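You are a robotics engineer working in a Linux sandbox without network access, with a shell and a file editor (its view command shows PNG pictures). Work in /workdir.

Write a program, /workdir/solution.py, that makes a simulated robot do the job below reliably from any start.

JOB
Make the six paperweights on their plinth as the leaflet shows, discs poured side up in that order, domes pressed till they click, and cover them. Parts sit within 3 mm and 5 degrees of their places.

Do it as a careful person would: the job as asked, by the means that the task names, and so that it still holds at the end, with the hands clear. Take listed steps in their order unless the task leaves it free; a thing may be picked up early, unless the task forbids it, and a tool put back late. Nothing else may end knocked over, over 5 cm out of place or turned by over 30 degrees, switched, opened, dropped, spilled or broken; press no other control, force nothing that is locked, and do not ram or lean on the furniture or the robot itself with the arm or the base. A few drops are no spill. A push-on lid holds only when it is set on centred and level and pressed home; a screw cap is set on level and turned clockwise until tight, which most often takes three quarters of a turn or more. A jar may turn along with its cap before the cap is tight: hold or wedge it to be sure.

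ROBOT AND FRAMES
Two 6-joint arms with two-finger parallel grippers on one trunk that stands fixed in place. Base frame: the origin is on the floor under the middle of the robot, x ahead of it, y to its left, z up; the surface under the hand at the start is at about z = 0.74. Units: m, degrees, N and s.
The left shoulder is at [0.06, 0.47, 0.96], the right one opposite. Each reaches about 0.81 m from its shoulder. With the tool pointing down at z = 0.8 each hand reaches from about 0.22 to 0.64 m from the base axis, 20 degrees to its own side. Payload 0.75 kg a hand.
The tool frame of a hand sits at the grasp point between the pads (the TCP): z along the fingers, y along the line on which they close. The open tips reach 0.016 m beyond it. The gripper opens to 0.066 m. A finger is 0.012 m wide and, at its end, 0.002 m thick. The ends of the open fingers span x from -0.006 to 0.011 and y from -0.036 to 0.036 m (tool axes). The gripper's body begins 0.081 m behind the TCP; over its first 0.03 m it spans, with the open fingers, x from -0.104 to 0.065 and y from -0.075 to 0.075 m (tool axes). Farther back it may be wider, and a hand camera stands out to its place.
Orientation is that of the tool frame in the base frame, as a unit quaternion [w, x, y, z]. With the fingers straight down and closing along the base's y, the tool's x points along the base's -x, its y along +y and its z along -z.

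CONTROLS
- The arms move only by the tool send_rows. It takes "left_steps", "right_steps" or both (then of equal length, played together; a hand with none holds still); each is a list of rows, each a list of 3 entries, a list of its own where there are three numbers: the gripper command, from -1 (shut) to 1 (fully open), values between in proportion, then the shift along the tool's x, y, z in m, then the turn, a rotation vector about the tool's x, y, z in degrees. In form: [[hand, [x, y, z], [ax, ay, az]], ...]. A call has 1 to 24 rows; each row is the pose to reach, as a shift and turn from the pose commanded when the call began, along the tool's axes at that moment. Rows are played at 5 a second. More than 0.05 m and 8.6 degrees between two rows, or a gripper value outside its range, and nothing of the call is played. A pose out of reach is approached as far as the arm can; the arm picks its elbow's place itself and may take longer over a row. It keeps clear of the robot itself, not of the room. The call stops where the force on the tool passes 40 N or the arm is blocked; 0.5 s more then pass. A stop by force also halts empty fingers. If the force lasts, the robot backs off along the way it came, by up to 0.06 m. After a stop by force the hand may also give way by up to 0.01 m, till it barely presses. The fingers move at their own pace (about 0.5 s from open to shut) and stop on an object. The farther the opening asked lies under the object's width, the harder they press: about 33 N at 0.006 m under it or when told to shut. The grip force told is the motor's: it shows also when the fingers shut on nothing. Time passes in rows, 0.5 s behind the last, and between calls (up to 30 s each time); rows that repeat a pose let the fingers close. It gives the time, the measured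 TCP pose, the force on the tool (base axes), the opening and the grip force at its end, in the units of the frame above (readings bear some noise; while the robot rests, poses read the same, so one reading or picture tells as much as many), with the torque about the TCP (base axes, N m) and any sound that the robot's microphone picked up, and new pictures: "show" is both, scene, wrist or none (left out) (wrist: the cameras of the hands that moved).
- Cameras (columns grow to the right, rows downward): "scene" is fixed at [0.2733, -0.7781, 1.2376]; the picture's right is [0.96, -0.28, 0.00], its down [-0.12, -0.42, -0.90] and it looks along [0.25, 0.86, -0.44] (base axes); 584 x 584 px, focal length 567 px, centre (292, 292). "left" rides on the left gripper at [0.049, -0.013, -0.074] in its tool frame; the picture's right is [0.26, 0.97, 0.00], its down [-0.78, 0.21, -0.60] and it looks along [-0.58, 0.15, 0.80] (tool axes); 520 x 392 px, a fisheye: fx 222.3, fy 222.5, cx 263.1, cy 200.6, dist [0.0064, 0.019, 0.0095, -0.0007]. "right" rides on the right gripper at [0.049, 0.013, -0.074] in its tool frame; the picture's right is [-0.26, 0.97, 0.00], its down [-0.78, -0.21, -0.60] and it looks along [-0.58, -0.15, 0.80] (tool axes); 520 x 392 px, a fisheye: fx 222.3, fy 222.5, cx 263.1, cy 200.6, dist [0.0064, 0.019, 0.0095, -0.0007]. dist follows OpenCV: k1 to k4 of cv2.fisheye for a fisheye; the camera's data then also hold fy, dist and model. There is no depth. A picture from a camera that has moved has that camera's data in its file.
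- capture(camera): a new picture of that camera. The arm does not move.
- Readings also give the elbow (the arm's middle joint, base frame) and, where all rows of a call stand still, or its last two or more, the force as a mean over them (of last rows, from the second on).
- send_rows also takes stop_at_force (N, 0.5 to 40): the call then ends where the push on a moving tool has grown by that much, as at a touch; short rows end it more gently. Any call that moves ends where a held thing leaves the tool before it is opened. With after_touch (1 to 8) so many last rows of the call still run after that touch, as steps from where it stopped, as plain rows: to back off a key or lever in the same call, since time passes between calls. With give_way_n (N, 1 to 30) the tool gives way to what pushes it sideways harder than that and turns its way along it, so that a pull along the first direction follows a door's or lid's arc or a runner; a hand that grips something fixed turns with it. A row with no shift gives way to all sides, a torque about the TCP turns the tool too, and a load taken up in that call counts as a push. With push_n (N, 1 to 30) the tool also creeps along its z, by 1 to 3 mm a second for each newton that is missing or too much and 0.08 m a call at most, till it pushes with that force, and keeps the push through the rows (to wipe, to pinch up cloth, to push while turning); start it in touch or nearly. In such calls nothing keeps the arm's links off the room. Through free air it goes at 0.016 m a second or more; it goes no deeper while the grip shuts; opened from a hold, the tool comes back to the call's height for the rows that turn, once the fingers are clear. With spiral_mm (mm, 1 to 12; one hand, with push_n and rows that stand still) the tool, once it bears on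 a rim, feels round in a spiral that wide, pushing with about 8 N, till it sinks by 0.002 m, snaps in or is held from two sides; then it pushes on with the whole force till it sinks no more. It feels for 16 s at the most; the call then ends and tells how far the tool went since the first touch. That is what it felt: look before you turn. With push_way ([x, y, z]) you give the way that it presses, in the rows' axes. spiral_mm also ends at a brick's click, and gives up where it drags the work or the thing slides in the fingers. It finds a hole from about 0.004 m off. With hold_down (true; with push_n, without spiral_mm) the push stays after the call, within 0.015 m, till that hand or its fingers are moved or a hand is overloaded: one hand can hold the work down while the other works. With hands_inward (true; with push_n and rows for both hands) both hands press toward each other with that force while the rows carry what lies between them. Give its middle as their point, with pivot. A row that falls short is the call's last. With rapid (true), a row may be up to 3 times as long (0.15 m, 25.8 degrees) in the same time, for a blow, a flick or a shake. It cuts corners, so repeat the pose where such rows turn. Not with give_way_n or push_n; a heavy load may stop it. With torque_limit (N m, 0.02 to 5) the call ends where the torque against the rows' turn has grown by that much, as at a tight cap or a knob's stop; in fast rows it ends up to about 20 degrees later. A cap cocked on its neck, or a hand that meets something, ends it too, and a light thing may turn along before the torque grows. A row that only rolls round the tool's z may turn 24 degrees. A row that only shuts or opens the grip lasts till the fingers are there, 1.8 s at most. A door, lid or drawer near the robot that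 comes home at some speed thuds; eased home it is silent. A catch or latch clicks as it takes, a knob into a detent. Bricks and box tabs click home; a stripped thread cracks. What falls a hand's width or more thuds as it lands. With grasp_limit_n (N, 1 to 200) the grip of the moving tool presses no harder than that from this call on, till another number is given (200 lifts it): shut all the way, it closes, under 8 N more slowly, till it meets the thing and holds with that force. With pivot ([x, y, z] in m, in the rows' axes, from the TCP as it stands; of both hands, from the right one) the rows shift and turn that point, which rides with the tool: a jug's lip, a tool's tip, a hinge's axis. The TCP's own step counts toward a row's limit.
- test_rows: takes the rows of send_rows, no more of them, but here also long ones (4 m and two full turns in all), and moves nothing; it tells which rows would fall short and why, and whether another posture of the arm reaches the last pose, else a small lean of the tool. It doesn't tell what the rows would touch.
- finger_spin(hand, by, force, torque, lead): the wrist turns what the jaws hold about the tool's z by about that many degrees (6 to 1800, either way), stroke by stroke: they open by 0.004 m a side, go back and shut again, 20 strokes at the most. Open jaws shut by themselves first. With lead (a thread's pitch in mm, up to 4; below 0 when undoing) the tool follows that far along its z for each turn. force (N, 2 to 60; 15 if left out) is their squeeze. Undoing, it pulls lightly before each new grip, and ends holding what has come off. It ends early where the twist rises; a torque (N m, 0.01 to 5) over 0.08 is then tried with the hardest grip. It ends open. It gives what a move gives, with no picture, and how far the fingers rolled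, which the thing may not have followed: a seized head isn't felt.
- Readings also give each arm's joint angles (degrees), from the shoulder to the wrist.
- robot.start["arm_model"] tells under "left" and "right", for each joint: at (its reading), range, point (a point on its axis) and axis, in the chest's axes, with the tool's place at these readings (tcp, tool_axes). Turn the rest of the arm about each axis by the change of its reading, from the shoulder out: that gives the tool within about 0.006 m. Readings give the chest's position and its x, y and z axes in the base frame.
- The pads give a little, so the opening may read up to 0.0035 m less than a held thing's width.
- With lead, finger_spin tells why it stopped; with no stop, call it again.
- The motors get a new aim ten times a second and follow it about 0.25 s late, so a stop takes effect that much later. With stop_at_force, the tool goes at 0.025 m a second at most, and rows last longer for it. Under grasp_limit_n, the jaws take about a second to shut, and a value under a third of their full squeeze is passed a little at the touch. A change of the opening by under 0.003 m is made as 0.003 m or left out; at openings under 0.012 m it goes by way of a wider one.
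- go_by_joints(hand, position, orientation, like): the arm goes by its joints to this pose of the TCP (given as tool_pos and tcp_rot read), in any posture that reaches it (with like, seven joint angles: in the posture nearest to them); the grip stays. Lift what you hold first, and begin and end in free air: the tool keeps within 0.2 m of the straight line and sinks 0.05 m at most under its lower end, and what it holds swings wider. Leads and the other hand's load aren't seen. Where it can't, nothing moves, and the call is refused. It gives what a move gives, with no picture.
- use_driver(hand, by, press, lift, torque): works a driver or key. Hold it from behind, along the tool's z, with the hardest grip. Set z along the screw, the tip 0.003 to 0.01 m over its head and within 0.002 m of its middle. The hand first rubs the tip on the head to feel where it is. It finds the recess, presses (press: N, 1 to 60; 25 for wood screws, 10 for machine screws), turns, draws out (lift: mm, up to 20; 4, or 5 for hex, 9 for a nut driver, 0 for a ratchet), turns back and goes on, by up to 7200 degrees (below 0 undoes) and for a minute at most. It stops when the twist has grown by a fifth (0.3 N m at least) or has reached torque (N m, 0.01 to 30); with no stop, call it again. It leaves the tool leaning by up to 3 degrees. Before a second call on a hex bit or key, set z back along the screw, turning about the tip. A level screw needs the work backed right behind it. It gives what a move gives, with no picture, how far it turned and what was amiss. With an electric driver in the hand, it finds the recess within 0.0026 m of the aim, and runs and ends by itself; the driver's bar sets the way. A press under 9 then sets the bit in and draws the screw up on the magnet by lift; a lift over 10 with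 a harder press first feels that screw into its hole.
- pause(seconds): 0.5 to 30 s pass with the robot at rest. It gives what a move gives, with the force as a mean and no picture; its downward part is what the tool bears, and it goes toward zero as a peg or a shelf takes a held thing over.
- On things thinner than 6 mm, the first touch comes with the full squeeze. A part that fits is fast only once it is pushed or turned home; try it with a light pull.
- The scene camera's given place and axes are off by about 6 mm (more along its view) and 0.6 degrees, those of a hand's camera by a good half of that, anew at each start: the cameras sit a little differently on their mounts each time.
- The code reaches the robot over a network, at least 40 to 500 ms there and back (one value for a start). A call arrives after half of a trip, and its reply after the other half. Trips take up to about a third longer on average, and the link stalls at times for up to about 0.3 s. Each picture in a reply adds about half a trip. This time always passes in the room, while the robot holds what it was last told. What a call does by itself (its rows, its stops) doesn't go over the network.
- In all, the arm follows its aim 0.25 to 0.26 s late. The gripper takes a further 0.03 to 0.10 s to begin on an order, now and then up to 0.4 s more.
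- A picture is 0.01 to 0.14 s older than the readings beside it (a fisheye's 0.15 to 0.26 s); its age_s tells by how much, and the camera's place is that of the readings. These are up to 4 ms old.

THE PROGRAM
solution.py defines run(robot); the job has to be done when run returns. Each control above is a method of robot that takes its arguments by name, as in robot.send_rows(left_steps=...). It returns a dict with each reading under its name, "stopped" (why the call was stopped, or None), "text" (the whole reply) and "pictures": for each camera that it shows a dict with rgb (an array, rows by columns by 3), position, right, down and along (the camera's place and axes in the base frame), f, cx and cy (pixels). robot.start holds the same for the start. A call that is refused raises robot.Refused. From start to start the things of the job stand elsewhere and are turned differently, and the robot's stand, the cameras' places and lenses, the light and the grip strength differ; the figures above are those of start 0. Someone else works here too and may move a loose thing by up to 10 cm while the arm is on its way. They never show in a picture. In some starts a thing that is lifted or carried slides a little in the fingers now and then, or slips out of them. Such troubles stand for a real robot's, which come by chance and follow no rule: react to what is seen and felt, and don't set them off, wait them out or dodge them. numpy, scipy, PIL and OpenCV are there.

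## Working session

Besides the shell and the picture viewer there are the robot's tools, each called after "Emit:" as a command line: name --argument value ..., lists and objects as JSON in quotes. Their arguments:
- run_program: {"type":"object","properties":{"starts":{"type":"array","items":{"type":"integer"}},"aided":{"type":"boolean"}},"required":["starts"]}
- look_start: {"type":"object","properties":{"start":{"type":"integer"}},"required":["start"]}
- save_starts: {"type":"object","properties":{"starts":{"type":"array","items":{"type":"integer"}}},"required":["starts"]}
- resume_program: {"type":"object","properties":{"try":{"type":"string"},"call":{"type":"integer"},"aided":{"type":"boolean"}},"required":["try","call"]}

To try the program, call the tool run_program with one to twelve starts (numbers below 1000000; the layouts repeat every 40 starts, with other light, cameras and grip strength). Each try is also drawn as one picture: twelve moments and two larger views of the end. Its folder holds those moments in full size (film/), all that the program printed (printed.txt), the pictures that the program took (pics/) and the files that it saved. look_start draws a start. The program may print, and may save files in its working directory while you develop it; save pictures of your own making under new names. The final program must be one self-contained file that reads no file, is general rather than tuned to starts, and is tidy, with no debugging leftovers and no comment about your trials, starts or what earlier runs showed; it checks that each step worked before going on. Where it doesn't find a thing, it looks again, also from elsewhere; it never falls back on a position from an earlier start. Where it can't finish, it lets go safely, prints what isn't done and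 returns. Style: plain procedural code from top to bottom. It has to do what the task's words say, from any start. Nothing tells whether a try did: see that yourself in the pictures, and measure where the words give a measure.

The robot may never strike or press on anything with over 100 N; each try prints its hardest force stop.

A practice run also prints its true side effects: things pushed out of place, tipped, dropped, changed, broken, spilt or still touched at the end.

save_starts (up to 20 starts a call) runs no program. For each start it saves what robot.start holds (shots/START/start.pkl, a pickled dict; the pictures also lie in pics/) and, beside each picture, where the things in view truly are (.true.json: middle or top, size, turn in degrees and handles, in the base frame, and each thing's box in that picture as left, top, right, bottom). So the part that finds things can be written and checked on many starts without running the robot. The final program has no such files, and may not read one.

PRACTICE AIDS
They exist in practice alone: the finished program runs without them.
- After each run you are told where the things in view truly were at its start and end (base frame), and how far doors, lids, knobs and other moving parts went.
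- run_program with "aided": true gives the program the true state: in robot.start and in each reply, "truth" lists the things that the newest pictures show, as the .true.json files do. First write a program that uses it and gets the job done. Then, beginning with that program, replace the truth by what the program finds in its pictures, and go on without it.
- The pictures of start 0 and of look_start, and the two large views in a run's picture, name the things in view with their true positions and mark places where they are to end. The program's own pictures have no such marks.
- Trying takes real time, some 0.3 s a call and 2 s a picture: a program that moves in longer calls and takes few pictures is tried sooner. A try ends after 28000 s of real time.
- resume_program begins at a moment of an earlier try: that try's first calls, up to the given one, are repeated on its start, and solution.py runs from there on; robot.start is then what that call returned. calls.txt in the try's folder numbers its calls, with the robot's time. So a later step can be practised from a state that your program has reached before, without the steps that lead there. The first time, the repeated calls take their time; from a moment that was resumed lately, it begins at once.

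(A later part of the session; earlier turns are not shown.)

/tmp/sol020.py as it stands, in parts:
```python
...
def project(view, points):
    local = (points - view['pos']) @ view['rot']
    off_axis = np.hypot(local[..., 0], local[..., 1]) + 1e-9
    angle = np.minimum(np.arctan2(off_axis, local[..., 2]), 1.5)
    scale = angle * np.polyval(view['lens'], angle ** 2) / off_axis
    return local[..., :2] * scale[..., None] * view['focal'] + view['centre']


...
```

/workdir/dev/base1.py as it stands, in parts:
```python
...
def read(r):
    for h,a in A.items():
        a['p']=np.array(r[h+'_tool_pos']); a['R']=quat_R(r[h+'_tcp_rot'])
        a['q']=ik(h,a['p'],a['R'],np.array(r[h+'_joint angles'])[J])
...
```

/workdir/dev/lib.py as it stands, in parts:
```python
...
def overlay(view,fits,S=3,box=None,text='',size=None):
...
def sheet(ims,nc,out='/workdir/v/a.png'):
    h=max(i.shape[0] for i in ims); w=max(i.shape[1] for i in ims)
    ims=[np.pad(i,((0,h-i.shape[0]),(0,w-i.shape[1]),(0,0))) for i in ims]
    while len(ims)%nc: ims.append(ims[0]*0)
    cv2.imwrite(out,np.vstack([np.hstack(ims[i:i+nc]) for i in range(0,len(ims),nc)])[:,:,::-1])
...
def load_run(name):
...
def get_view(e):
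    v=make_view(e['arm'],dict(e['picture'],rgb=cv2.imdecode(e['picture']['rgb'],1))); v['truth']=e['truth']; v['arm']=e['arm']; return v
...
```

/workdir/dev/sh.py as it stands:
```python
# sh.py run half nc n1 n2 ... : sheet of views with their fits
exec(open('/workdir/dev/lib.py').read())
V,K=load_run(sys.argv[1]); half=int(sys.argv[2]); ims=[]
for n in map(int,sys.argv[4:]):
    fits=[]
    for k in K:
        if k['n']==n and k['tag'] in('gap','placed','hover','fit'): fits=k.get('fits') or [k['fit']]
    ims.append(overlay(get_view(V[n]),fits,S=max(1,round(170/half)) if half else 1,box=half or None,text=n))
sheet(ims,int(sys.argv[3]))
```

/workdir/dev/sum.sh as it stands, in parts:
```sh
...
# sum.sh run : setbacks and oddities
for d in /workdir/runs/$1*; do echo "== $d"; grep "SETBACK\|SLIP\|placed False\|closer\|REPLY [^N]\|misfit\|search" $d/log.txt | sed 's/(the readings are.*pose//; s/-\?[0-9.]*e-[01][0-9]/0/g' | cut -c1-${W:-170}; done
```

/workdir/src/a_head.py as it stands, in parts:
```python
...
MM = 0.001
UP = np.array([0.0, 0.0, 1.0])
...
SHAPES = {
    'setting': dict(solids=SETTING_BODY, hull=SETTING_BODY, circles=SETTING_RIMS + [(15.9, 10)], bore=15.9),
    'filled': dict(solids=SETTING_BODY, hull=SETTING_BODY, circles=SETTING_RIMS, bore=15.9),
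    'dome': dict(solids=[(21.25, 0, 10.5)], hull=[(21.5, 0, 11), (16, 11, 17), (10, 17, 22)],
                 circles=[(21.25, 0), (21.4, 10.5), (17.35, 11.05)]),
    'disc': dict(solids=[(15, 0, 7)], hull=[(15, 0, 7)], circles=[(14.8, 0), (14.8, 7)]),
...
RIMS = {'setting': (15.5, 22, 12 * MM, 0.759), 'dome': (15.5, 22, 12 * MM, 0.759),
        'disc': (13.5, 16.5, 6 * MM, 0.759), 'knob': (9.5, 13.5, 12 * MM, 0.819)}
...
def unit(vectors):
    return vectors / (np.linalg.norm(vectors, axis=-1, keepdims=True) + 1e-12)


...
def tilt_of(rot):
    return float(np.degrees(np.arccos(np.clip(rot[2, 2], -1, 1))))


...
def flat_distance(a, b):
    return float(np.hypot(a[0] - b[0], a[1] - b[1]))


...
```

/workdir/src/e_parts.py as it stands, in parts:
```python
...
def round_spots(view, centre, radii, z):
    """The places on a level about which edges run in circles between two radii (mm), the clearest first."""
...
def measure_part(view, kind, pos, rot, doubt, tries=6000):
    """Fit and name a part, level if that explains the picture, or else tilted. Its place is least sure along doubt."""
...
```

View /workdir/v/a.png

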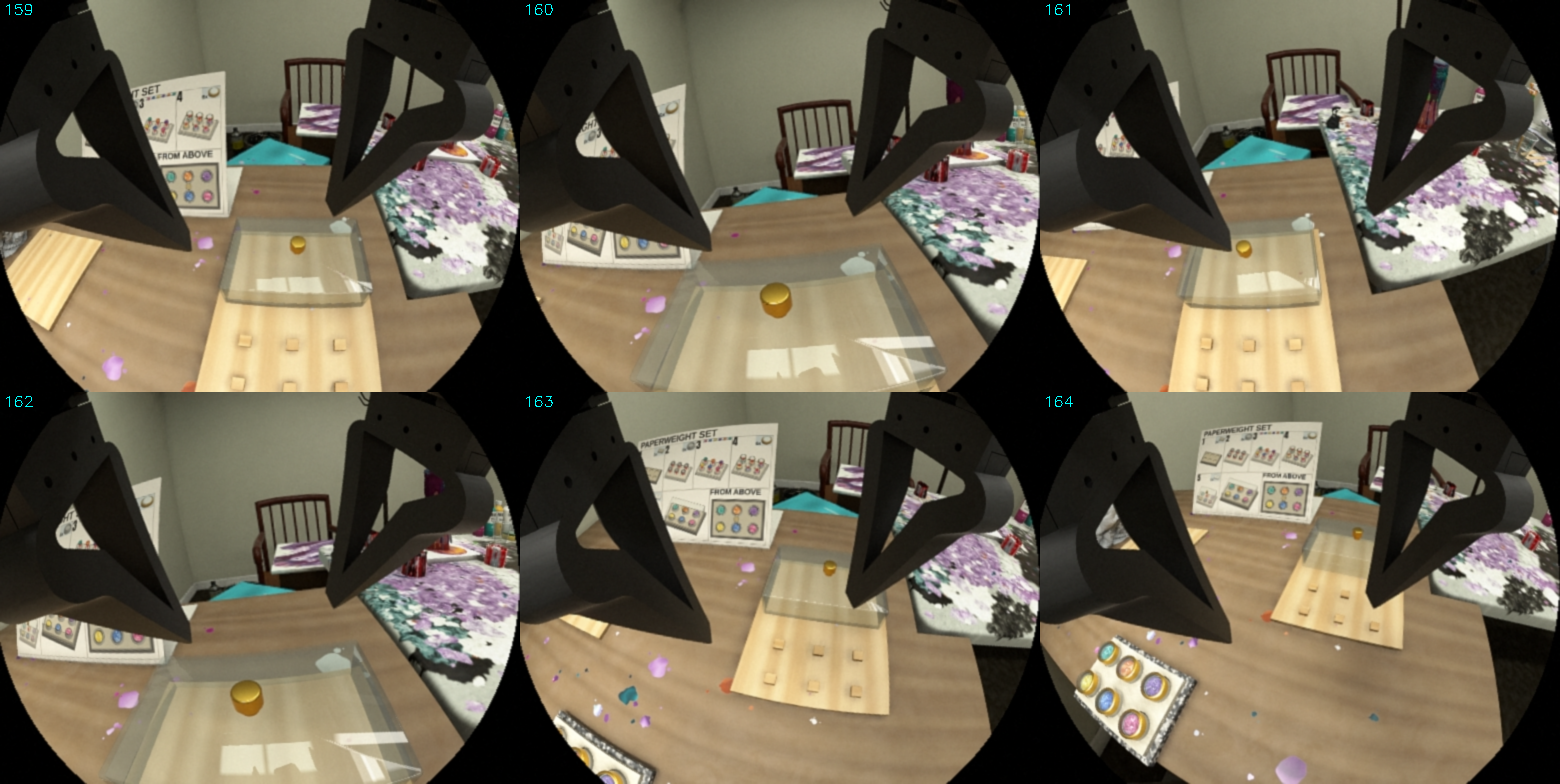

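```bash
cd /workdir; cat > /tmp/t.py <<'E'
exec(open('/workdir/dev/lib.py').read())
ims=[]
for run,ns,p in (('021_start3',(159,160,162),[0.723,-0.295,0.807]),):
    V,K=load_run(run)
    for n in ns:
        v=get_view(V[n]); pos=np.array(p)
        f=measure_part(v,'knob',pos,np.eye(3),14*MM*unit(pos-v['pos']),tries=20000)
        print(n,f['pos']/MM,f['quality'],f['count'],tilt_of(f['rot']),np.linalg.norm(pos-v['pos']))
        ims.append(overlay(v,[f],S=8,box=30,text=n)); 
        f2=dict(f); f2['edges']=f['edges'][:1]
        ims.append(overlay(v,[f2],S=8,box=tuple(np.r_[project(v,f['pos']).astype(int)-30,project(v,f['pos']).astype(int)+30]),text=n))
for run in ('021_start0','021_start1','021_start4','021_start13','020_start7'):
    V,K=load_run(run)
    k=[k for k in K if k['tag']=='fit'][0]
    v=get_view(V[k['n']]); f=k['fits'][1]; print(run,k['n'],f['quality'],f['pos']/MM)
    ims.append(overlay(v,[f],S=8,box=30,text=run))
sheet(ims,4)
E
python3 /tmp/t.py; grep -h "survey knob\|closer knob\| cover knob\|hover knob" runs/02[01]*/log.txt | cut -c1-200
```

```text
159 [ 723.23 -288.58  807.06] 0.6790102491675384 72 0.9647395975262927 0.3181089808221085
160 [ 725.28 -288.27  806.54] 0.5806538343555916 71 0.19305728026393396 0.16692147224226644
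162 [ 725.45 -288.51  806.73] 0.6007222735525765 72 0.4346895093845695 0.16412182870299666
021_start0 135 0.7409675752943768 [ 630.15 -229.4   804.63]
021_start1 128 0.6996235849471419 [ 675.05 -299.35  804.97]
021_start4 112 0.7023656786431521 [ 668.48 -290.29  805.65]
021_start13 128 0.541508879932122 [ 732.56 -231.23  805.42]
020_start7 118 0.6988039737390425 [ 624.69 -267.47  806.48]
c371 v117 survey knob ((knob [625.4 -266.8 806.5] 0.767))
c372 v118 cover knob 0.699 [624.7 -267.5 806.5] [1.05 1.14] 88.0 0.176 203 (0.288 0.183 0.176 0.199 0.208 0.225 0.217 0.632 0.63 0.631 0.636 0.215 0.205 0.216 0.2 0.22 0.207 0.274)
c373 v119 hover knob 0.722 70 [0.20 0.21 -0.12] [625.0 -267.2 805.9] tilt 0.3 (-1.49e-15 8.0)
c397 v131 cover knob 0.66 [331.5 4.79 812.4] [0.69 1.17] -167.2 0.528 214 (0.643)
c440 v134 survey knob ((knob [630.7 -230.0 804.5] 0.744) (knob [728.9 -186.7 807.5] 0.512) (knob [777.9 -216.6 809.9] 0.545))
c441 v135 cover knob 0.741 [630.2 -229.4 804.6] [1.13 1.18] 89.9 0.543 201 (0.328 0.243 0.258 0.25 0.235 0.24 0.222 0.225 0.421 0.478 0.486 0.229 0.25 0.255 0.245 0.232 0.233 0.327)
c442 v136 hover knob 0.684 70 [-0.43 -0.74 -0.19] [629.7 -230.1 805.2] tilt 0.846 (5.39e-16 12.0)
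c460 v143 cover knob 0.654 [339.2 22.7 811.8] [1.09 1.22] -175.8 0.15 225 (0.718)
c400 v127 survey knob ((knob [674.6 -298.0 807.3] 0.654))
c401 v128 cover knob 0.7 [675.0 -299.3 805.0] [0.98 1.07] 90.8 0.152 190 (0.303 0.297 0.202 0.195 0.204 0.226 0.224 0.224 0.66 0.664 0.666 0.467 0.221 0.206 0.211 0.185 0.198 0.188)
c402 v129 hover knob 0.672 71 [1.20 0.11 -1.03] [676.4 -299.2 803.6] tilt 4.6 (4.27e-15 18.0)
c421 v137 cover knob 0.677 [288.1 -4.46 813.1] [0.71 1.12] 94.4 0.646 203 (0.725)
c403 v127 survey knob ((knob [733.5 -234.2 802.1] 0.664))
c404 v128 cover knob 0.542 [732.6 -231.2 805.4] [1.14 1.21] 89.8 0.452 196 (0.283 0.191 0.203 0.213 0.219 0.224 0.219 0.228 0.648 0.649 0.645 0.254 0.241 0.225 0.219 0.23 0.218 0.24)
c405 v129 hover knob 0.522 72 [-1.16 -0.18 1.05] [731.3 -231.3 806.5] tilt 0.293 (-2.91e-15 40.0)
c417 v130 survey knob ((knob [687.0 -237.0 807.1] 0.752))
c418 v131 cover knob 0.627 [688.7 -235.4 805.7] [1.08 1.13] 89.6 1.4 200 (0.268 0.184 0.174 0.192 0.203 0.212 0.208 0.205 0.598 0.615 0.594 0.235 0.203 0.201 0.201 0.209 0.218 0.259)
c419 v132 hover knob 0.614 71 [0.07 0.43 0.26] [688.6 -234.9 805.5] tilt 0.737 (3.21e-15 26.0)
c437 v138 cover knob 0.816 [329.8 17.7 812.3] [0.70 1.13] 121.8 0.981 200 (0.67)
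c466 v159 survey knob ((knob [720.0 -288.4 799.2] 0.42))
c467 v160 closer knob [729.0 -287.5 788.7] 0.362 0.299
c468 v161 survey knob ((knob [721.9 -289.0 796.8] 0.406))
c469 v162 closer knob [726.3 -288.3 793.5] 0.365 0.368
c470 v163 survey knob ((knob [717.2 -288.7 795.7] 0.4))
c471 v164 survey knob ((knob [266.8 -72.0 815.9] 0.506) (knob [321.2 -71.3 813.2] 0.459))
c472 v165 survey knob ()
c473 v166 survey knob ()
c474 v167 survey knob ()
c475 v168 survey knob ((knob [249.0 -133.0 808.5] 0.435))
c476 v169 survey knob ()
c477 v170 survey knob ()
c354 v111 survey knob ((knob [668.4 -290.0 804.3] 0.636))
c355 v112 cover knob 0.702 [668.5 -290.3 805.7] [0.92 1.03] 84.2 0.078 211 (0.287 0.215 0.23 0.238 0.228 0.236 0.247 0.557 0.564 0.563 0.376 0.228 0.235 0.222 0.238 0.228 0.189 0.283)
c356 v113 hover knob 0.614 70 [-0.48 0.16 0.68] [668.0 -290.2 806.5] tilt 0.543 (-3.46e-15 16.0)
c387 v125 cover knob 0.764 [320.9 -10.5 814.2] [0.62 1.06] 176.7 3.1 232 (0.497)
c388 v126 hover knob 0.682 70 [0.48 -0.06 -2.60] [321.1 -10.6 811.4] tilt 0.606 (1.36e-14 -0)
c402 v131 cover knob 0.776 [320.6 -10.8 813.1] [0.52 1.06] 176.7 1.5 227 (0.574)
```

View /workdir/v/a.png

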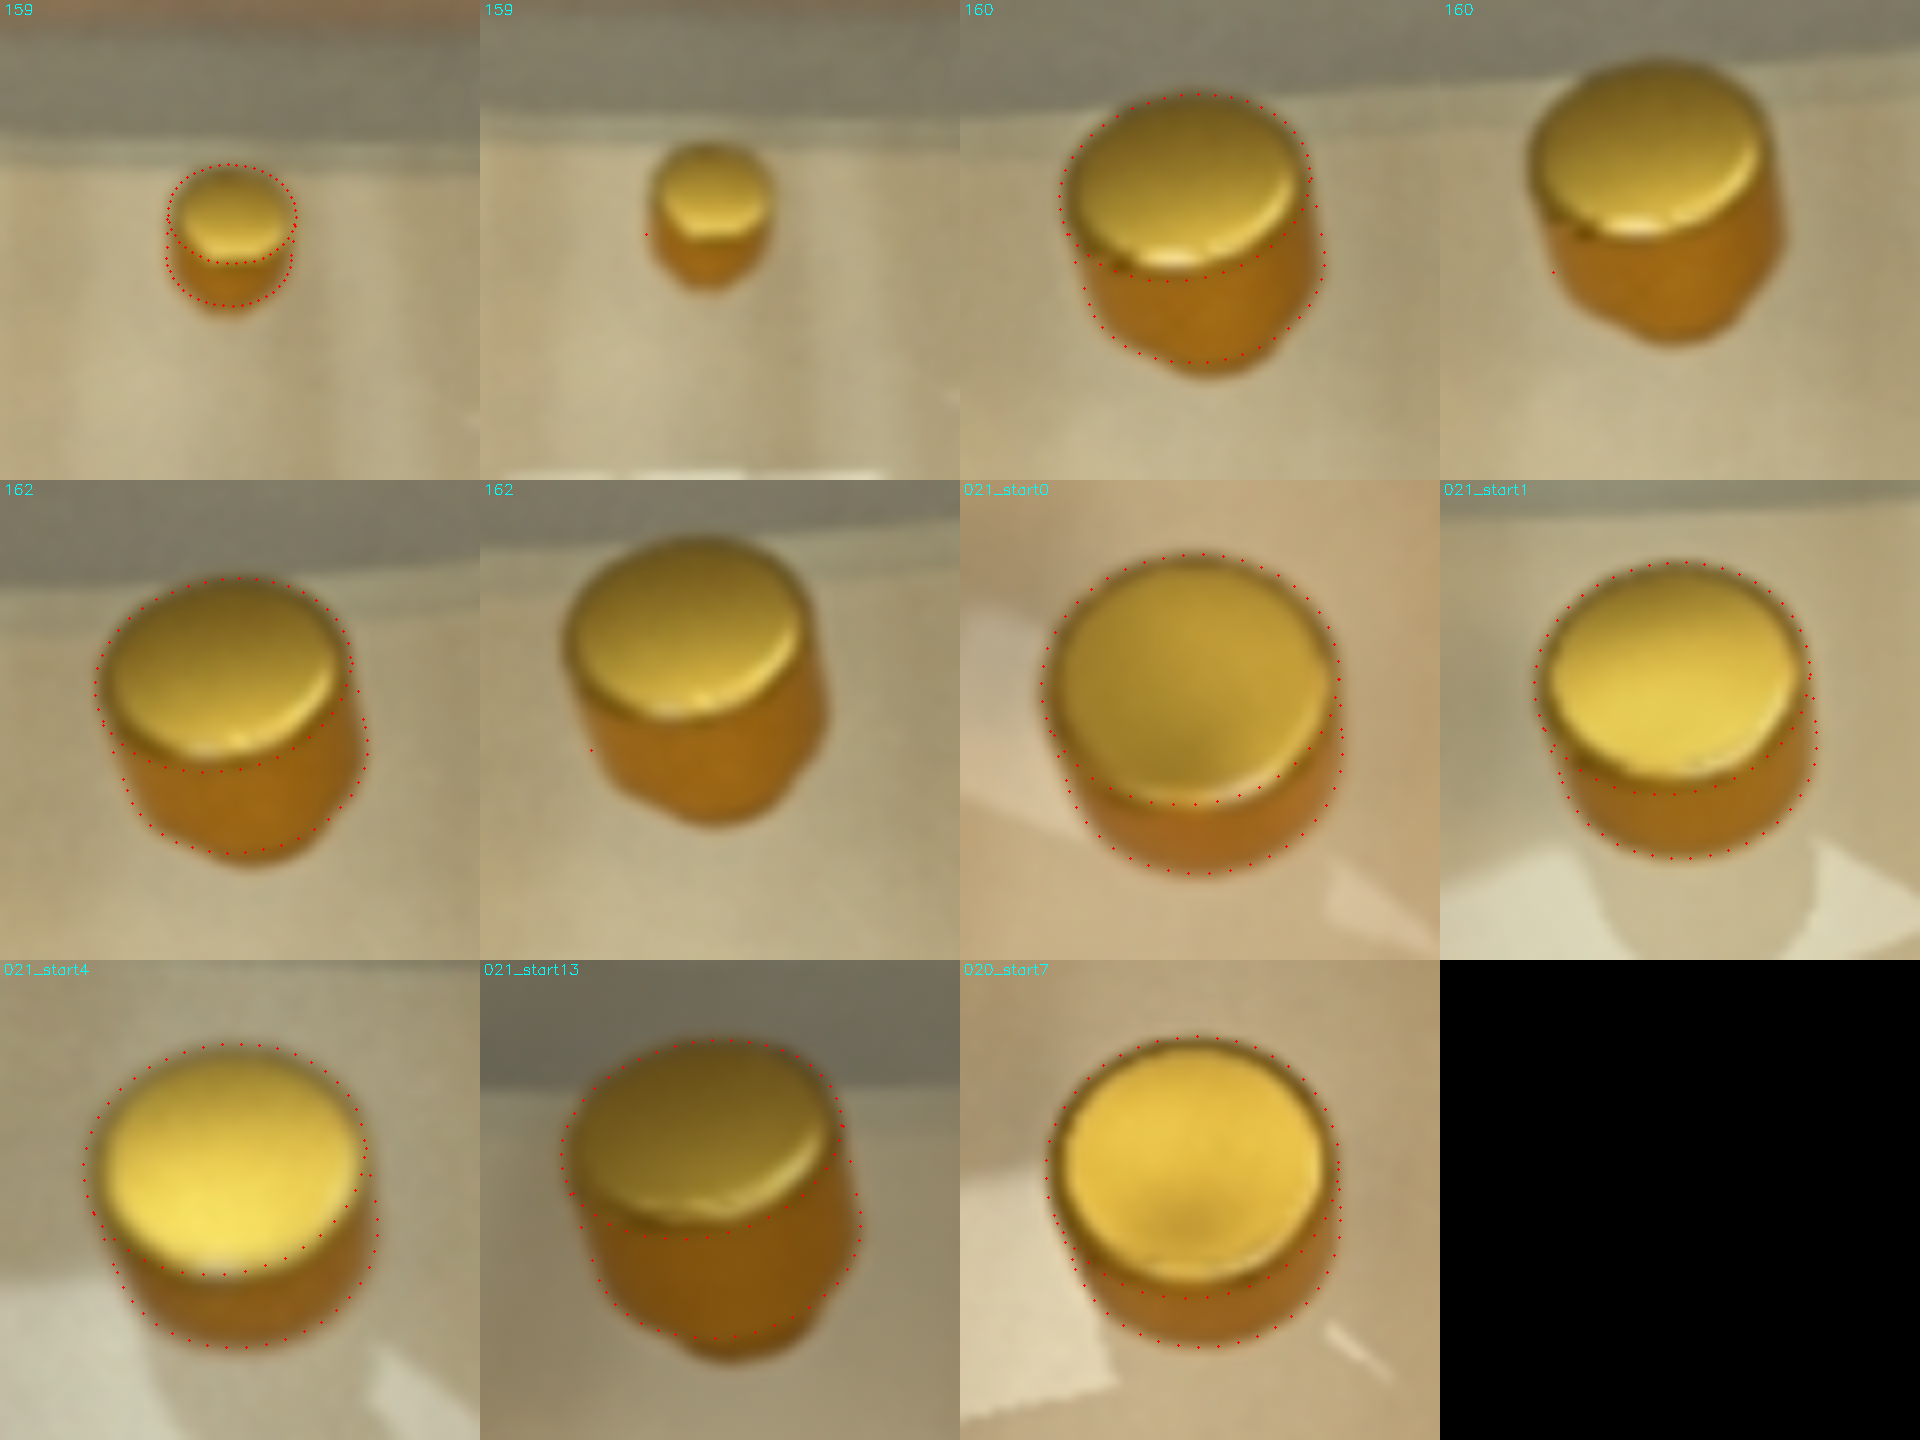

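```bash
cd /workdir; cat > /tmp/t.py <<'E'
exec(open('/workdir/dev/lib.py').read())
import itertools
cases=[('021_start3',159,[0.724,-0.2885,0.807]),('021_start3',160,[0.724,-0.2885,0.807]),('021_start3',161,[0.724,-0.2885,0.807]),('021_start3',162,[0.724,-0.2885,0.807]),('021_start3',163,[0.722,-0.2885,0.807]),
('021_start13',127,[.7326,-.2312,.8054]),('021_start13',128,[.7326,-.2312,.8054]),('021_start13',129,[.7326,-.2312,.8054]),('021_start1',127,[.675,-.299,.805]),('021_start4',111,[.6685,-.290,.805]),('021_start0',134,[.630,-.229,.805])]
VV={r:load_run(r)[0] for r in {c[0] for c in cases}}
views=[(get_view(VV[r][n]),np.array(p)) for r,n,p in cases]
for (v,p),c in zip(views,cases):
    *radii,rim,level=RIMS['knob']
    sp=round_spots(v,p[:2],radii,level); s=min(sp,key=lambda s:flat_distance(s,p))-rim*UP
    f=measure_part(v,'knob',p,np.eye(3),7*MM*unit(p-v['pos']),tries=20000)
    print(c[:2],'seed',(s-f['pos'])/MM, 'q',round(f['quality'],2), 'perp', np.linalg.norm(np.cross(s-f['pos'],unit(p-v['pos'])))/MM)
base=SHAPES['knob']
for name,shape in dict(old=base, **{f'stem{r}_{l}':dict(solids=[(r,-l,0),(11,0,12)],hull=[(11,0,12)],circles=[(11,0),(11,12),(r,-l)]) for r in (5,6,7) for l in (8,9.5,11)}).items():
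    SHAPES['knob']=shape
    print(name,np.array([measure_part(v,'knob',p,np.eye(3),7*MM*unit(p-v['pos']),tries=8000)['quality'] for v,p in views]))
E
python3 /tmp/t.py
```

```text
('021_start3', 159) seed [-11.11   0.19   2.6 ] q 0.68 perp 7.284945698809294
('021_start3', 160) seed [ 0.05 -0.24  0.39] q 0.58 perp 0.3473668950273455
('021_start3', 161) seed [-10.35  -4.92   3.07] q 0.67 perp 7.290999303015519
('021_start3', 162) seed [0.04 0.1  0.03] q 0.6 perp 0.11100286793403032
('021_start3', 163) seed [ 0.17 -0.45  0.53] q 0.67 perp 0.684986088560921
('021_start13', 127) seed [-2.5  -0.51  3.77] q 0.67 perp 0.36876291785412757
('021_start13', 128) seed [-0.77  0.21  1.19] q 0.55 perp 0.570749616218722
('021_start13', 129) seed [-1.1   0.08  1.24] q 0.56 perp 0.32095623984552596
('021_start1', 127) seed [-8.15  0.58  3.55] q 0.64 perp 5.428796726010003
('021_start4', 111) seed [-7.56  0.27  2.91] q 0.64 perp 5.255633083298047
('021_start0', 134) seed [-3.42 -1.6   2.93] q 0.75 perp 2.286945719685146
old [0.67 0.58 0.67 0.6  0.66 0.69 0.55 0.51 0.65 0.64 0.75]
stem5_8 [0.72 0.58 0.67 0.6  0.67 0.67 0.49 0.56 0.65 0.64 0.75]
stem5_9.5 [0.73 0.62 0.73 0.61 0.69 0.7  0.54 0.41 0.65 0.64 0.75]
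stem5_11 [0.69 0.6  0.71 0.61 0.68 0.7  0.55 0.53 0.71 0.64 0.75]
stem6_8 [0.74 0.63 0.74 0.61 0.7  0.68 0.55 0.5  0.65 0.64 0.75]
stem6_9.5 [0.69 0.63 0.71 0.63 0.69 0.71 0.58 0.54 0.67 0.64 0.75]
stem6_11 [0.7  0.64 0.69 0.62 0.66 0.69 0.55 0.57 0.68 0.66 0.75]
stem7_8 [0.71 0.63 0.71 0.64 0.71 0.7  0.59 0.58 0.69 0.64 0.75]
stem7_9.5 [0.69 0.61 0.7  0.62 0.67 0.7  0.57 0.62 0.67 0.65 0.75]
stem7_11 [0.67 0.64 0.68 0.63 0.65 0.64 0.6  0.6  0.65 0.63 0.76]
```

```bash
cd /workdir; grep -v "miss\|survey\|REPLY None" runs/021_start0/log.txt | awk -F' ' '{c=substr($1,2)+0; if (c>=335 && c<=372) print}' | cut -c1-170
```

```text
c337 v103 shut [1.49 0.35 0.63] 41.9 plan [1.50 -0.22 18.9]
c338 v104    held 0.647 111 [1.36 -0.06 16.3] tilt [-0.48 8.64 0.05]
c338 v104    plinth 0.66 114 [-0.14 0.53 -0.27] tilt 0.356
c338 v104 gap dome teal [-6.47 -0.22 29.7]
c340 v104 start 10.0 (-0.385 10.2) [-3.83 0.91 12.6]
c342 v105    held 0.623 111 [1.11 0.02 16.5] tilt [0.49 11.2 0.11]
c342 v105    plinth 0.636 72 [-0.09 -0.16 0.21] tilt 0.344
c342 v105 gap dome teal [2.92 0.76 4.90]
c342 v105 stroke 3 along 2.9 off 3.0 depth 1.1 tilt 11.2
c343 v106    held 0.625 111 [1.35 -0.07 16.5] tilt [0.20 9.39 0.11]
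c343 v106    plinth 0.673 113 [0.03 0.24 -0.47] tilt 0.389
c343 v106 gap dome teal [-2.96 0.40 30.1]
c346 v106 start 10.0 (0.084 11.7) [-2.98 0.88 12.9]
c348 v107    held 0.598 111 [1.15 0.04 16.7] tilt [0.22 11.0 0.07]
c348 v107    plinth 0.645 71 [0.01 -0.47 0.53] tilt 0.387
c348 v107 gap dome teal [3.04 0.92 4.51]
c348 v107 stroke 3 along 3.0 off 3.2 depth 1.5 tilt 11.0
c349 v108    held 0.643 111 [1.42 0.06 16.6] tilt [0.04 8.16 0.06]
c349 v108    plinth 0.649 103 [-0.01 0.21 -0.38] tilt 0.296
c349 v108 gap dome teal [-6.63 0.13 23.5]
c351 v108 start 10.0 (0.0742 12.7) [-4.85 0.06 12.9]
c353 v109    held 0.575 111 [1.45 0.01 16.4] tilt [-0.09 11.1 0.07]
c353 v109    plinth 0.644 71 [0.01 -0.02 0.25] tilt 0.327
c353 v109 gap dome teal [2.48 0.72 4.93]
c353 v109 stroke 3 along 2.5 off 2.6 depth 1.1 tilt 11.1
c354 v110    held 0.524 112 [1.57 0.18 16.9] tilt [-0.16 7.06 0.08]
c354 v110    plinth 0.658 68 [0.02 -0.39 -0.13] tilt 0.2
c354 v110 gap dome teal [3.36 1.07 2.42]
c354 v110 stroke 5.5 along 3.4 off 3.5 depth 3.6 tilt 7.1
c354 v110 SETBACK the dome does not go in
c354 v110 ===== dome teal
c360 v112 hover dome 0.594 110 [-1.61 1.86 12.2] [333.9 214.1 740.8] tilt 0.378 (5.8e-16 -0)
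c361 v113 hover dome 0.607 110 [-0.13 0.07 -0.17] [333.7 214.1 740.6] tilt 0.298 (4.64e-15 -0)
c364 v113 shut [-0.87 -0.94 -0.17] 42.1 plan [4.04 0.94 19.6]
c365 v114    held 0.644 110 [3.74 0.06 19.3] tilt [-0.67 9.28 0.13]
c365 v114    plinth 0.688 110 [-0.01 0.29 0.01] tilt 0.236
c365 v114 gap dome teal [-3.54 0.02 29.1]
c369 v114 start 10.0 (-0.00581 10.6) [-3.24 -0.31 12.5]
c371 v115    held 0.593 110 [3.57 0.11 19.5] tilt [0.37 10.8 0.14]
c371 v115    plinth 0.648 76 [0.05 0.02 0.02] tilt 0.217
c371 v115 gap dome teal [2.95 0.71 4.70]
c371 v115 stroke 3 along 3.0 off 3.0 depth 1.3 tilt 10.8
c372 v116    held 0.684 110 [3.86 -0.01 19.1] tilt [0.07 9.41 0.18]
c372 v116    plinth 0.71 112 [0.04 0.02 -0.12] tilt 0.258
c372 v116 gap dome teal [-4.70 0.57 29.5]
```

```bash
cd /workdir; for r in 021_start0 021_start1 021_start4 021_start13 021_start3 020_start7 020_start2; do echo == $r; grep "===== \|stroke\|placed\|SETB\|press\|snap" runs/$r/log.txt | sed -n '/===== dome/,$p' | grep -v cover| awk '{ if ($3=="stroke") printf(" [s%s a%s o%s d%s t%s]",$4,$6,$8,$10,$12); else if ($3=="=====") printf("\n%s %s",$1,$5); else if ($3=="placed") printf(" P:%s",$4); else if ($3=="press") printf(" p%s",$4); else if ($3=="REPLY") printf(" SNAP"); else printf(" !") }'; echo; done
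```

```text
== 021_start0

c219 pink [s3 a1.8 o1.9 d4.1 t3.8] P:True p6 SNAP p11
c241 blue [s3 a0.85 o0.981 d4.4 t2.6] P:True p6 SNAP p11
c262 yellow [s3 a1.8 o1.9 d4.2 t0.93] P:True p6 p11 SNAP p16
c289 purple [s3 a0.787 o0.794 d3.2 t5.9] P:True p6 SNAP p11
c309 orange [s3 a0.354 o0.399 d2.7 t6.0] P:True p6 SNAP p11
c332 teal [s3 a2.9 o3.0 d1.1 t11.2] [s3 a3.0 o3.2 d1.5 t11.0] [s3 a2.5 o2.6 d1.1 t11.1] [s5.5 a3.4 o3.5 d3.6 t7.1] !
c354 teal [s3 a3.0 o3.0 d1.3 t10.8] [s3 a2.9 o3.0 d1.8 t10.5] [s3 a3.3 o3.5 d2.6 t8.6] !
c383 teal [s3 a2.6 o2.7 d1.4 t10.2] [s3 a3.0 o3.2 d2.0 t9.4] [s3 a3.1 o3.3 d2.0 t10.3] !
c409 teal [s3 a2.9 o3.1 d2.7 t7.9] P:True p6 SNAP p11
== 021_start1

c249 pink [s3 a0.942 o0.966 d4.3 t2.5] P:True p6 SNAP p11
c272 blue [s3 a1.2 o1.3 d4.6 t1.5] P:True p6 SNAP p11
c294 yellow [s3 a0.712 o0.724 d4.4 t3.2] P:True p6 SNAP p11
c315 purple [s3 a0.901 o0.903 d4.6 t2.7] P:True p6 p11 SNAP p16
c341 orange [s3 a0.223 o0.527 d3.0 t6.1] P:True p6 p11 SNAP p16
c367 teal [s3 a0.0426 o0.578 d1.7 t11.4] [s5.5 a2.9 o3.0 d2.2 t9.8] [s3 a1.0 o1.1 d1.9 t9.7] [s5.5 a2.3 o2.3 d3.2 t7.3] P:True p6 p11 SNAP p16
== 021_start4

c221 pink [s3 a1.1 o1.1 d4.1 t4.6] P:True p6 SNAP p11
c240 blue [s3 a1.6 o2.0 d4.7 t0.486] P:True p6 SNAP p11
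c261 yellow [s3 a1.3 o1.4 d3.0 t5.3] P:True p6 SNAP p11
c282 purple [s3 a2.1 o2.3 d3.4 t4.5] P:True p6 p11 SNAP p16
c306 orange [s3 a0.771 o0.805 d2.7 t7.6] P:True p6 SNAP p11
c327 teal [s3 a0.478 o0.568 d1.6 t10.8] [s5.5 a2.3 o2.3 d2.6 t9.2] P:True p6 p11 SNAP p16 !
== 021_start13

c260 pink [s3 a2.6 o2.7 d2.4 t8.1] P:True p6 p11 SNAP p16
c280 blue [s3 a2.5 o2.6 d3.2 t6.0] P:True p6 SNAP p11
c302 yellow [s3 a2.9 o3.0 d4.2 t3.6] P:True p6 SNAP p11
c325 purple [s3 a1.1 o1.1 d1.3 t10.4] [s5.5 a1.9 o1.9 d3.8 t6.0] P:True p6 p11 SNAP p16
c348 orange [s3 a2.8 o2.8 d3.0 t6.7] P:True p6 p11 SNAP p16
c376 teal [s3 a0.0817 o0.0823 d2.3 t11.0] [s5.5 a1.3 o1.3 d2.4 t10.7] P:True p6 SNAP p11
== 021_start3

c315 pink [s3 a1.9 o1.9 d3.0 t4.8] P:True p6 SNAP p11
c338 blue [s3 a1.4 o1.4 d3.7 t6.7] P:True p6 SNAP p11
c360 yellow [s3 a1.5 o1.5 d4.7 t4.0] P:True SNAP p6
c381 purple [s3 a0.569 o0.57 d3.7 t5.9] P:True p6 SNAP p11
c406 orange [s3 a-1.0 o1.3 d2.9 t7.2] [s5.5 a1.5 o1.8 d4.0 t6.2] P:True p6 p11 SNAP p16
c431 teal [s3 a0.743 o0.836 d2.1 t11.4] [s5.5 a2.6 o2.7 d2.2 t10.5] [s3 a0.997 o1.2 d2.3 t11.2] P:True p6 SNAP p11
== 020_start7

c224 pink [s3 a2.1 o2.1 d4.0 t3.9] P:True p6 p11 SNAP p16
c247 blue [s3 a1.3 o1.3 d3.4 t4.0] P:True p6 p11 SNAP p16
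c271 yellow [s3 a0.574 o0.807 d4.8 t0.56] P:True p6 SNAP p11
c292 purple [s3 a2.5 o2.5 d2.2 t8.8] [s5.5 a2.6 o2.6 d3.7 t5.7] P:True p6 SNAP p11
c314 orange [s3 a2.3 o2.5 d2.8 t5.2] P:True p6 p11 SNAP p16
c340 teal
c346 teal [s3 a0.0203 o0.0846 d4.1 t3.7] P:True p6 SNAP p11 !
== 020_start2

c232 pink [s3 a0.305 o0.342 d3.5 t4.5] P:True p6 SNAP p11
c254 blue [s3 a2.9 o2.9 d4.9 t3.3] P:True p6 SNAP p11
c278 yellow [s3 a0.758 o0.762 d4.1 t2.3] P:True p6 SNAP p11
c300 purple [s3 a1.3 o1.3 d4.3 t1.6] P:True p6 SNAP p11
c322 orange [s3 a2.5 o2.5 d3.8 t4.2] P:True p6 p11 SNAP p16
c349 teal [s3 a1.1 o1.2 d2.6 t7.3] P:False P:False
c365 teal
```

```bash
cd /workdir; for rc in "021_start0 338 342" "021_start0 314 319" "021_start1 374 380" "021_start3 437 443" "021_start3 345 349" "021_start13 383 388"; do set -- $rc; echo "== $rc"; awk -v a=$2 -v b=$3 '{c=substr($1,2)+0; if (c>=a && c<=b) print}' runs/$1/log.txt | grep -v "held\|plinth"| cut -c1-150; done; python3 dev/sh.py 021_start0 0 2 104 105
```

```text
== 021_start0 338 342
c338 v103    miss [0.06 -0.06 0.25 -0.18 0.67 0.24] [-3.42 0.08 -1.13]
c338 v104 gap dome teal [-6.47 -0.22 29.7]
c339 v104    miss [-0.10 -0.05 -0.02 -0.60 0.28 0.25] [-0.64 2.84 0.63]
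c340 v104    miss [-0.03 0.13 -0.01 -0.19 0.14 0.02] [-0.75 0.88 -1.30]
c340 v104 start 10.0 (-0.385 10.2) [-3.83 0.91 12.6]
c341 v104    miss [-0.05 -0.33 0.05 -0.09 -0.06 0.07] [0.92 0.71 3.18]
c342 v104    miss [-0.04 -0.61 0.35 0.01 0.03 -0.38] [-0.24 0.36 4.25]
c342 v105 gap dome teal [2.92 0.76 4.90]
c342 v105 stroke 3 along 2.9 off 3.0 depth 1.1 tilt 11.2
== 021_start0 314 319
c314 v98    miss [0.03 -0.08 0.12 -0.01 -0.51 -0.02] [1.34 -0.34 0.14]
c315 v98 shut [-0.83 -1.30 0.66] 42.1 plan [3.91 1.28 18.8]
c317 v98    miss [0.03 -0.23 0.21 -0.92 0.38 0.18] [-1.78 2.39 1.12]
c317 v99 gap dome orange [-5.27 2.45 29.6]
c318 v99    miss [-0.06 -0.10 -0.62 -0.37 0.53 0.00] [2.07 1.67 4.03]
c319 v99    miss [-0.17 -0.06 0.15 -0.03 0.21 -0.03] [-1.51 1.77 -0.39]
== 021_start1 374 380
c374 v119    miss [0.45 0.01 0.56 -0.72 -0.49 0.58] [-1.69 -1.55 -2.53]
c374 v120 gap dome teal [2.79 -0.01 25.3]
c375 v120    miss [-0.05 0.36 -0.31 -0.33 -0.25 0.09] [1.87 1.35 -1.61]
c376 v120    miss [-0.19 -0.24 0.25 -0.03 -0.45 -0.00] [0.69 1.66 0.91]
c377 v120    miss [-0.18 0.07 0.00 -0.08 0.08 -0.01] [-0.49 1.78 -0.59]
c378 v120    miss [-0.22 0.05 -0.11 0.10 -0.04 0.01] [0.67 1.54 0.01]
c379 v120    miss [-0.16 -0.17 0.02 -0.06 -0.06 0.08] [0.54 1.48 1.31]
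c380 v120    miss [-0.03 -0.18 -0.01 -0.04 0.05 0.12] [0.38 0.37 1.51]
c380 v120 start -10.0 (-0.0809 2.2) [3.41 0.38 15.5]
== 021_start3 437 443
c437 v152    miss [0.01 0.05 -0.49 -0.31 -0.06 0.20] [2.28 0.73 2.54]
c438 v152    miss [-0.07 -0.13 0.48 -0.03 -0.32 0.49] [-0.76 0.90 -1.16]
c439 v152 shut [1.34 0.44 0.78] 42.2 plan [4.30 -0.38 19.6]
c440 v152    miss [0.07 0.59 -0.50 -0.54 0.10 0.51] [1.32 0.71 -2.70]
c440 v153 gap dome teal [5.81 2.19 26.2]
c441 v153    miss [-0.01 0.14 -0.54 -0.37 0.23 0.44] [2.34 0.92 1.26]
c442 v153    miss [-0.11 -0.03 0.68 0.42 0.11 -0.75] [-4.72 -0.06 -3.13]
c443 v153    miss [0.08 0.05 0.00 -0.10 -0.38 0.15] [1.12 -0.40 -0.20]
c443 v153 start -10.0 (-0.129 10.3) [4.27 -0.44 13.8]
== 021_start3 345 349
c345 v128    miss [0.48 -0.10 0.55 -0.94 0.06 0.62] [-3.53 -1.93 -2.14]
c345 v129 gap dome blue [-4.07 -0.55 28.4]
c346 v129    miss [-0.08 0.26 -0.65 -0.56 0.56 0.91] [1.49 1.98 0.54]
c347 v129    miss [-0.24 0.04 0.33 -0.02 0.24 -0.29] [-2.94 2.18 -2.22]
c348 v129    miss [0.03 -0.06 0.18 -0.07 -0.03 0.50] [-0.90 -0.09 -0.38]
c348 v129 start 10.0 (0.525 10.3) [-3.93 -0.10 13.7]
c349 v129    miss [0.04 -0.10 -0.01 0.00 -0.06 -0.13] [0.53 -0.38 1.00]
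== 021_start13 383 388
c383 v122    miss [-0.11 -0.25 0.66 0.19 -0.64 -0.39] [-0.29 0.70 -0.56]
c384 v122 shut [1.41 0.90 1.01] 42.0 plan [3.87 -0.66 19.4]
c385 v122    miss [0.08 0.22 0.49 -0.94 -0.70 0.55] [-1.35 1.65 -3.82]
c385 v123 gap dome teal [2.13 2.54 25.1]
c386 v123    miss [0.04 0.36 -0.44 -0.83 0.54 0.44] [0.09 1.58 -1.26]
c387 v123    miss [-0.20 0.15 0.18 0.14 -0.00 -0.09] [-1.62 1.29 -2.09]
c388 v123    miss [-0.05 0.22 -0.02 -0.03 -0.02 0.17] [-0.41 0.44 -1.75]
c388 v123 start -10.0 (-0.0229 7.6) [2.53 0.44 12.3]
```

View /workdir/v/a.png

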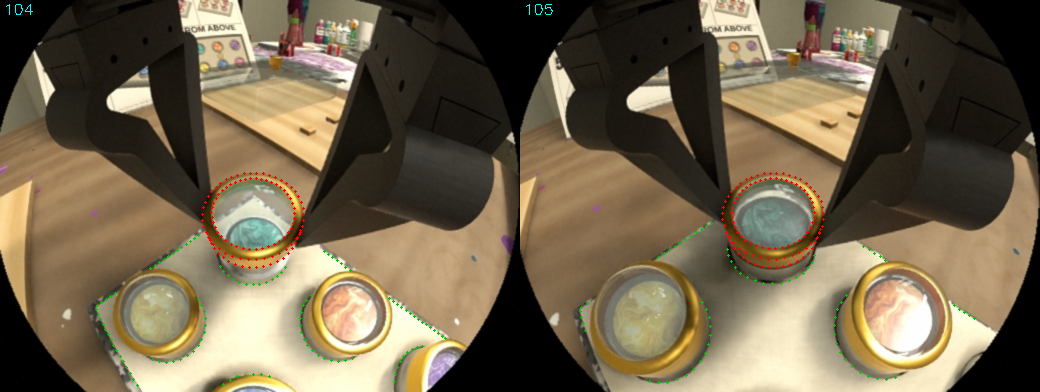

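```bash
cd /workdir; for rc in "021_start13 5 22" "021_start4 355 388"; do set -- $rc; echo "== $rc"; awk -v a=$2 -v b=$3 '{c=substr($1,2)+0; if (c>=a && c<=b) print}' runs/$1/log.txt | sed 's/(the readings are.*pose//' | cut -c1-260; done
```

```text
== 021_start13 5 22
c5 v2    miss [-0.16 0.49 -0.41 -0.05 0.39 0.17] [-0.78 1.68 -3.35]
c5 v3 pinch 0.667 351 [-0.00 -0.83 -0.99] (-40.5 16.6)
c6 v3    miss [-0.04 0.29 -0.62 0.07 0.54 -0.08] [0.28 -0.03 0.09]
c7 v3    miss [-0.05 -0.30 0.14 0.05 0.19 -0.04] [-0.29 0.23 2.41]
c9 v3    miss [-0.34 -0.13 0.11 0.14 0.32 1.64] [-1.09 2.99 0.62]
c9 v3 drag [-23.9 2.95 0.65] 4.7 0.022
c10 v3    miss [-0.40 -0.21 0.33 0.54 0.07 2.04] [-1.12 2.82 0.68]
c10 v3 drag [-49.0 2.77 0.70] 4.9 0.0227
c11 v3 REPLY stopped in row 5 (left hand): the held thing left the tool; the commanded pose is now the measured one (stopped in row 5 (left hand): the held thing left the tool; the commanded pose is now the measured one) (7.0 -5.8 -0.3)
c11 v3    miss [3.52 -0.16 0.43 1.42 0.73 -0.23] [-1.89 -40.0 -0.29]
c11 v3 drag [-105.6 -25.1 -0.15] 0 0
c12 v3    miss [0.01 -0.02 0.04 -0.01 -0.03 -0.02] [-0.10 -0.02 0.01]
c13 v3 REPLY stopped in row 1 (left hand): the force on the tool passed its limit at 40 N  is now the measured one) (-0.9 -0.3 0.9)
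c14 v3    miss [0.05 -0.06 -0.65 -0.54 -0.19 0.33] [3.99 1.24 4.17]
c15 v3    miss [0.04 -0.58 0.49 -0.08 0.07 -0.28] [-2.01 -0.12 2.86]
c15 v4 search ((0.673 404 11.6) (0.671 404 12.4) (0.667 404 12.2) (0.427 366 3.4))
c15 v4 joints left [-0.85 1.23 -0.11 1.59 2.19] [508.5 8.07 -69.9] rms [0.46 0.51 0.36 0.32]
c16 v4    miss [-0.11 -0.11 0.72 -0.00 -0.86 -0.04] [-0.09 1.15 -2.47]
c16 v5 pinch 0.67 348 [-0.05 0.68 -1.51] (-26.6 3.6)
c17 v5    miss [0.05 -0.29 0.97 -0.22 -0.85 -0.06] [-0.94 0.18 -1.92]
c18 v5    miss [0.06 -0.06 -0.29 -0.27 -0.20 -0.10] [2.33 0.23 2.21]
c20 v5    miss [-0.45 -0.59 1.12 0.85 -0.41 2.37] [-2.65 1.93 0.38]
c20 v5 drag [-29.8 3.20 0.38] 4.4 0.022
c21 v5    miss [-0.49 -0.25 0.48 0.82 -0.13 2.41] [-1.44 2.34 0.16]
c21 v5 drag [-57.6 2.58 0.17] 4.5 0.0224
c22 v5    miss [-0.42 -0.20 0.35 0.61 -0.13 2.50] [-0.99 2.17 0.23]
c22 v5 drag [-86.5 2.11 0.23] 4.7 0.0231
== 021_start4 355 388
c355 v111    miss [0.02 -0.84 0.93 0.95 -0.33 -0.07] [-1.30 3.28 3.70]
c355 v112 cover knob 0.702 [668.5 -290.3 805.7] [0.92 1.03] 84.2 0.078 211 (0.287 0.215 0.23 0.238 0.228 0.236 0.247 0.557 0.564 0.563 0.376 0.228 0.235 0.222 0.238 0.228 0.189 0.283)
c356 v112    miss [-0.03 -0.91 1.52 -0.48 -1.19 -0.05] [-0.50 -1.78 1.96]
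c356 v113 hover knob 0.614 70 [-0.48 0.16 0.68] [668.0 -290.2 806.5] tilt 0.543 (-3.46e-15 16.0)
c357 v113    miss [-0.03 -0.61 1.14 0.54 -0.69 -0.07] [-1.21 1.38 0.31]
c358 v113    miss [0.07 -0.16 -0.57 0.28 -0.06 -0.11] [3.08 1.58 5.33]
c359 v113    miss [0.07 -0.28 0.70 0.02 -0.92 0.09] [0.72 0.90 -0.26]
c360 v113 shut [-0.03 0.55 1.02] 21.1 plan [4.10 -0.77 14.9]
c360 v114    hangs 0.428 0.534 89 [3.64 -0.40 14.4] [0.01 0.07 0.33]
c361 v114 REPLY stopped in row 5 (right hand): the force on the tool passed its limit at 40 N  is now the measured one) (5.4 2.4 -1.4)
c361 v114 SETBACK the arm was stopped on its way
c361 v114 ===== cover
c362 v114    miss [0.05 -0.50 -0.08 0.01 0.51 -0.37] [-0.69 0.48 5.18]
c364 v114    miss [1.78 1.35 -1.51 -1.16 0.28 0.28] [4.81 12.7 -5.06]
c364 v115    hangs 0.39 0.599 88 [3.64 -0.39 14.5] [-0.27 -0.28 -0.17]
c364 v115    plinth 0.613 173 [-0.63 -0.16 0.19] tilt 0.19
c365 v115    miss [1.63 1.01 0.03 -1.08 -0.09 0.13] [-2.22 12.2 -9.96]
c365 v116    hangs 0.423 0.637 94 [3.83 -0.29 14.2] [-0.41 1.26 -0.25]
c365 v116    plinth 0.576 155 [-0.13 0.16 -0.53] tilt 0.31
c365 v116 twist [0.60 1.82 1.72] [-3.55 11.6 8.67]
c366 v116    miss [1.31 0.79 -1.34 -0.67 0.17 0.17] [5.16 9.79 -0.80]
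c366 v117    hangs 0.409 0.615 92 [3.91 -0.40 14.0] [-0.24 -0.08 -0.18]
c366 v117    plinth 0.539 144 [0.01 0.01 0.38] tilt 0.477
c366 v117 twist [-0.43 0.60 1.43] [4.74 9.50 17.0]
c367 v117    miss [1.23 0.30 -0.22 -0.54 0.26 0.34] [-0.31 9.97 -2.03]
c367 v118    hangs 0.416 0.611 93 [3.86 -0.37 14.2] [0.18 0.11 -0.00]
c367 v118    plinth 0.564 156 [-0.19 0.14 -0.72] tilt 0.563
c367 v118 twist [0.69 0.46 1.02] [-0.87 9.83 16.5]
c368 v118    miss [1.02 0.03 0.08 -0.43 0.04 0.11] [-0.72 8.25 -1.00]
c368 v119    hangs 0.414 0.638 92 [3.83 -0.48 14.1] [0.01 -0.01 0.02]
c368 v119    plinth 0.619 158 [0.12 -0.31 0.61] tilt 0.459
c368 v119 twist [0.47 0.22 1.18] [-0.67 8.37 16.4]
c369 v119    miss [0.67 0.56 0.06 0.15 -0.22 -0.21] [-0.61 6.61 -5.34]
c370 v119    miss [0.44 0.06 0.07 0.01 0.02 0.13] [-0.47 4.15 -0.87]
c371 v119    miss [0.20 0.02 0.03 0.01 0.13 0.00] [-0.62 1.96 -0.37]
c372 v119    miss [0.06 -0.06 0.04 -0.01 0.12 -0.02] [-0.51 0.64 0.27]
c373 v119    miss [-0.05 0.20 0.01 0.02 -0.15 0.02] [0.03 -0.50 -1.80]
c374 v119    miss [0.88 -0.52 0.19 -0.02 -0.28 0.07] [1.18 7.83 3.87]
c374 v120    hangs 0.431 0.593 92 [3.57 -0.41 14.5] [0.90 0.34 0.23]
c374 v120    plinth 0.568 152 [0.22 0.08 -0.01] tilt 0.435
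c374 v120    misfit [7.26 -4.37 8.64] [1.04 0.58 1.06] 6.4 [8.43 10.9 6.44 8.87]
c375 v120    miss [0.70 -0.38 -0.05 0.32 0.12 -0.37] [1.08 7.40 3.97]
c375 v121    hangs 0.398 0.55 92 [3.71 -0.33 14.2] [-0.03 0.19 -0.26]
c375 v121    plinth 0.572 152 [-0.22 0.09 0.09] tilt 0.452
c375 v121    misfit [6.46 -4.19 8.89] [0.81 0.58 0.80] 5.3 [8.95 10.9 6.95 8.85]
c376 v121    miss [0.73 -0.39 -0.04 0.19 -0.01 -0.20] [1.40 7.15 3.89]
c376 v122    hangs 0.404 0.568 92 [3.82 -0.34 14.0] [-0.24 -0.17 -0.17]
c376 v122    plinth 0.571 153 [-0.07 -0.07 0.10] tilt 0.53
c376 v122    misfit [6.01 -3.92 8.92] [0.45 0.24 0.67] 5.0 [8.82 9.87 7.99 9.03]
c377 v122    miss [0.16 0.04 -0.07 0.06 -0.02 -0.02] [0.44 1.54 0.03]
c377 v123    hangs 0.398 0.624 93 [3.79 -0.34 14.1] [-0.11 0.00 -0.11]
c377 v123    plinth 0.634 168 [0.07 0.27 0.19] tilt 0.485
c377 v123 twist [-0.13 -0.07 0.03] [0.24 1.47 17.8]
c378 v123    miss [-0.02 0.03 0.36 0.02 -0.17 0.10] [-1.49 -0.02 -2.06]
c379 v123    miss [1.35 -0.05 -0.02 0.10 0.01 -0.19] [0.56 12.7 0.65]
c380 v123    miss [-0.11 0.05 0.10 -0.01 -0.12 -0.22] [-0.28 -1.10 -0.93]
c381 v123    miss [1.08 -0.20 0.12 0.00 0.08 0.09] [-0.29 10.1 1.17]
c382 v123    miss [-0.08 0.06 -0.02 0.09 0.01 -0.05] [-0.03 -0.50 -0.45]
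c383 v123    miss [0.21 -0.09 0.00 -0.01 -0.19 0.05] [0.86 1.77 0.84]
c383 v124    hangs 0.408 0.59 93 [3.80 -0.36 14.0] [0.15 0.12 0.06]
c383 v124    plinth 0.639 154 [0.15 -0.14 -0.31] tilt 0.495
c383 v124    misfit [1.38 -1.12 6.21] [0.09 0.03 -0.09] -0.0582 [6.16 6.38 6.04 6.26]
c384 v124    miss [0.06 -0.27 0.04 -0.35 0.12 0.02] [-0.19 -0.30 2.02]
c384 v124 down [0.20 -0.61 0.03]
c386 v124    miss [0.03 0.04 -1.14 -1.78 0.26 -0.33] [4.45 -5.12 4.41]
c387 v124    miss [0.19 -0.17 -0.20 -0.07 -0.28 -0.16] [2.08 1.60 2.78]
c387 v125 cover knob 0.764 [320.9 -10.5 814.2] [0.62 1.06] 176.7 3.1 232 (0.497)
c387 v125    plinth 0.681 217 [0.46 -0.47 0.20] tilt 0.537
c387 v125    misfit [-1.23 -0.26 1.32] [1.22 -2.69 1.24] 1.6 [-4.67 -1.91 4.71 7.46]
c387 v125 ===== cover
c388 v125    miss [0.99 0.05 0.62 -0.00 -0.21 0.50] [-2.23 9.22 -3.56]
c388 v126 hover knob 0.682 70 [0.48 -0.06 -2.60] [321.1 -10.6 811.4] tilt 0.606 (1.36e-14 -0)
```

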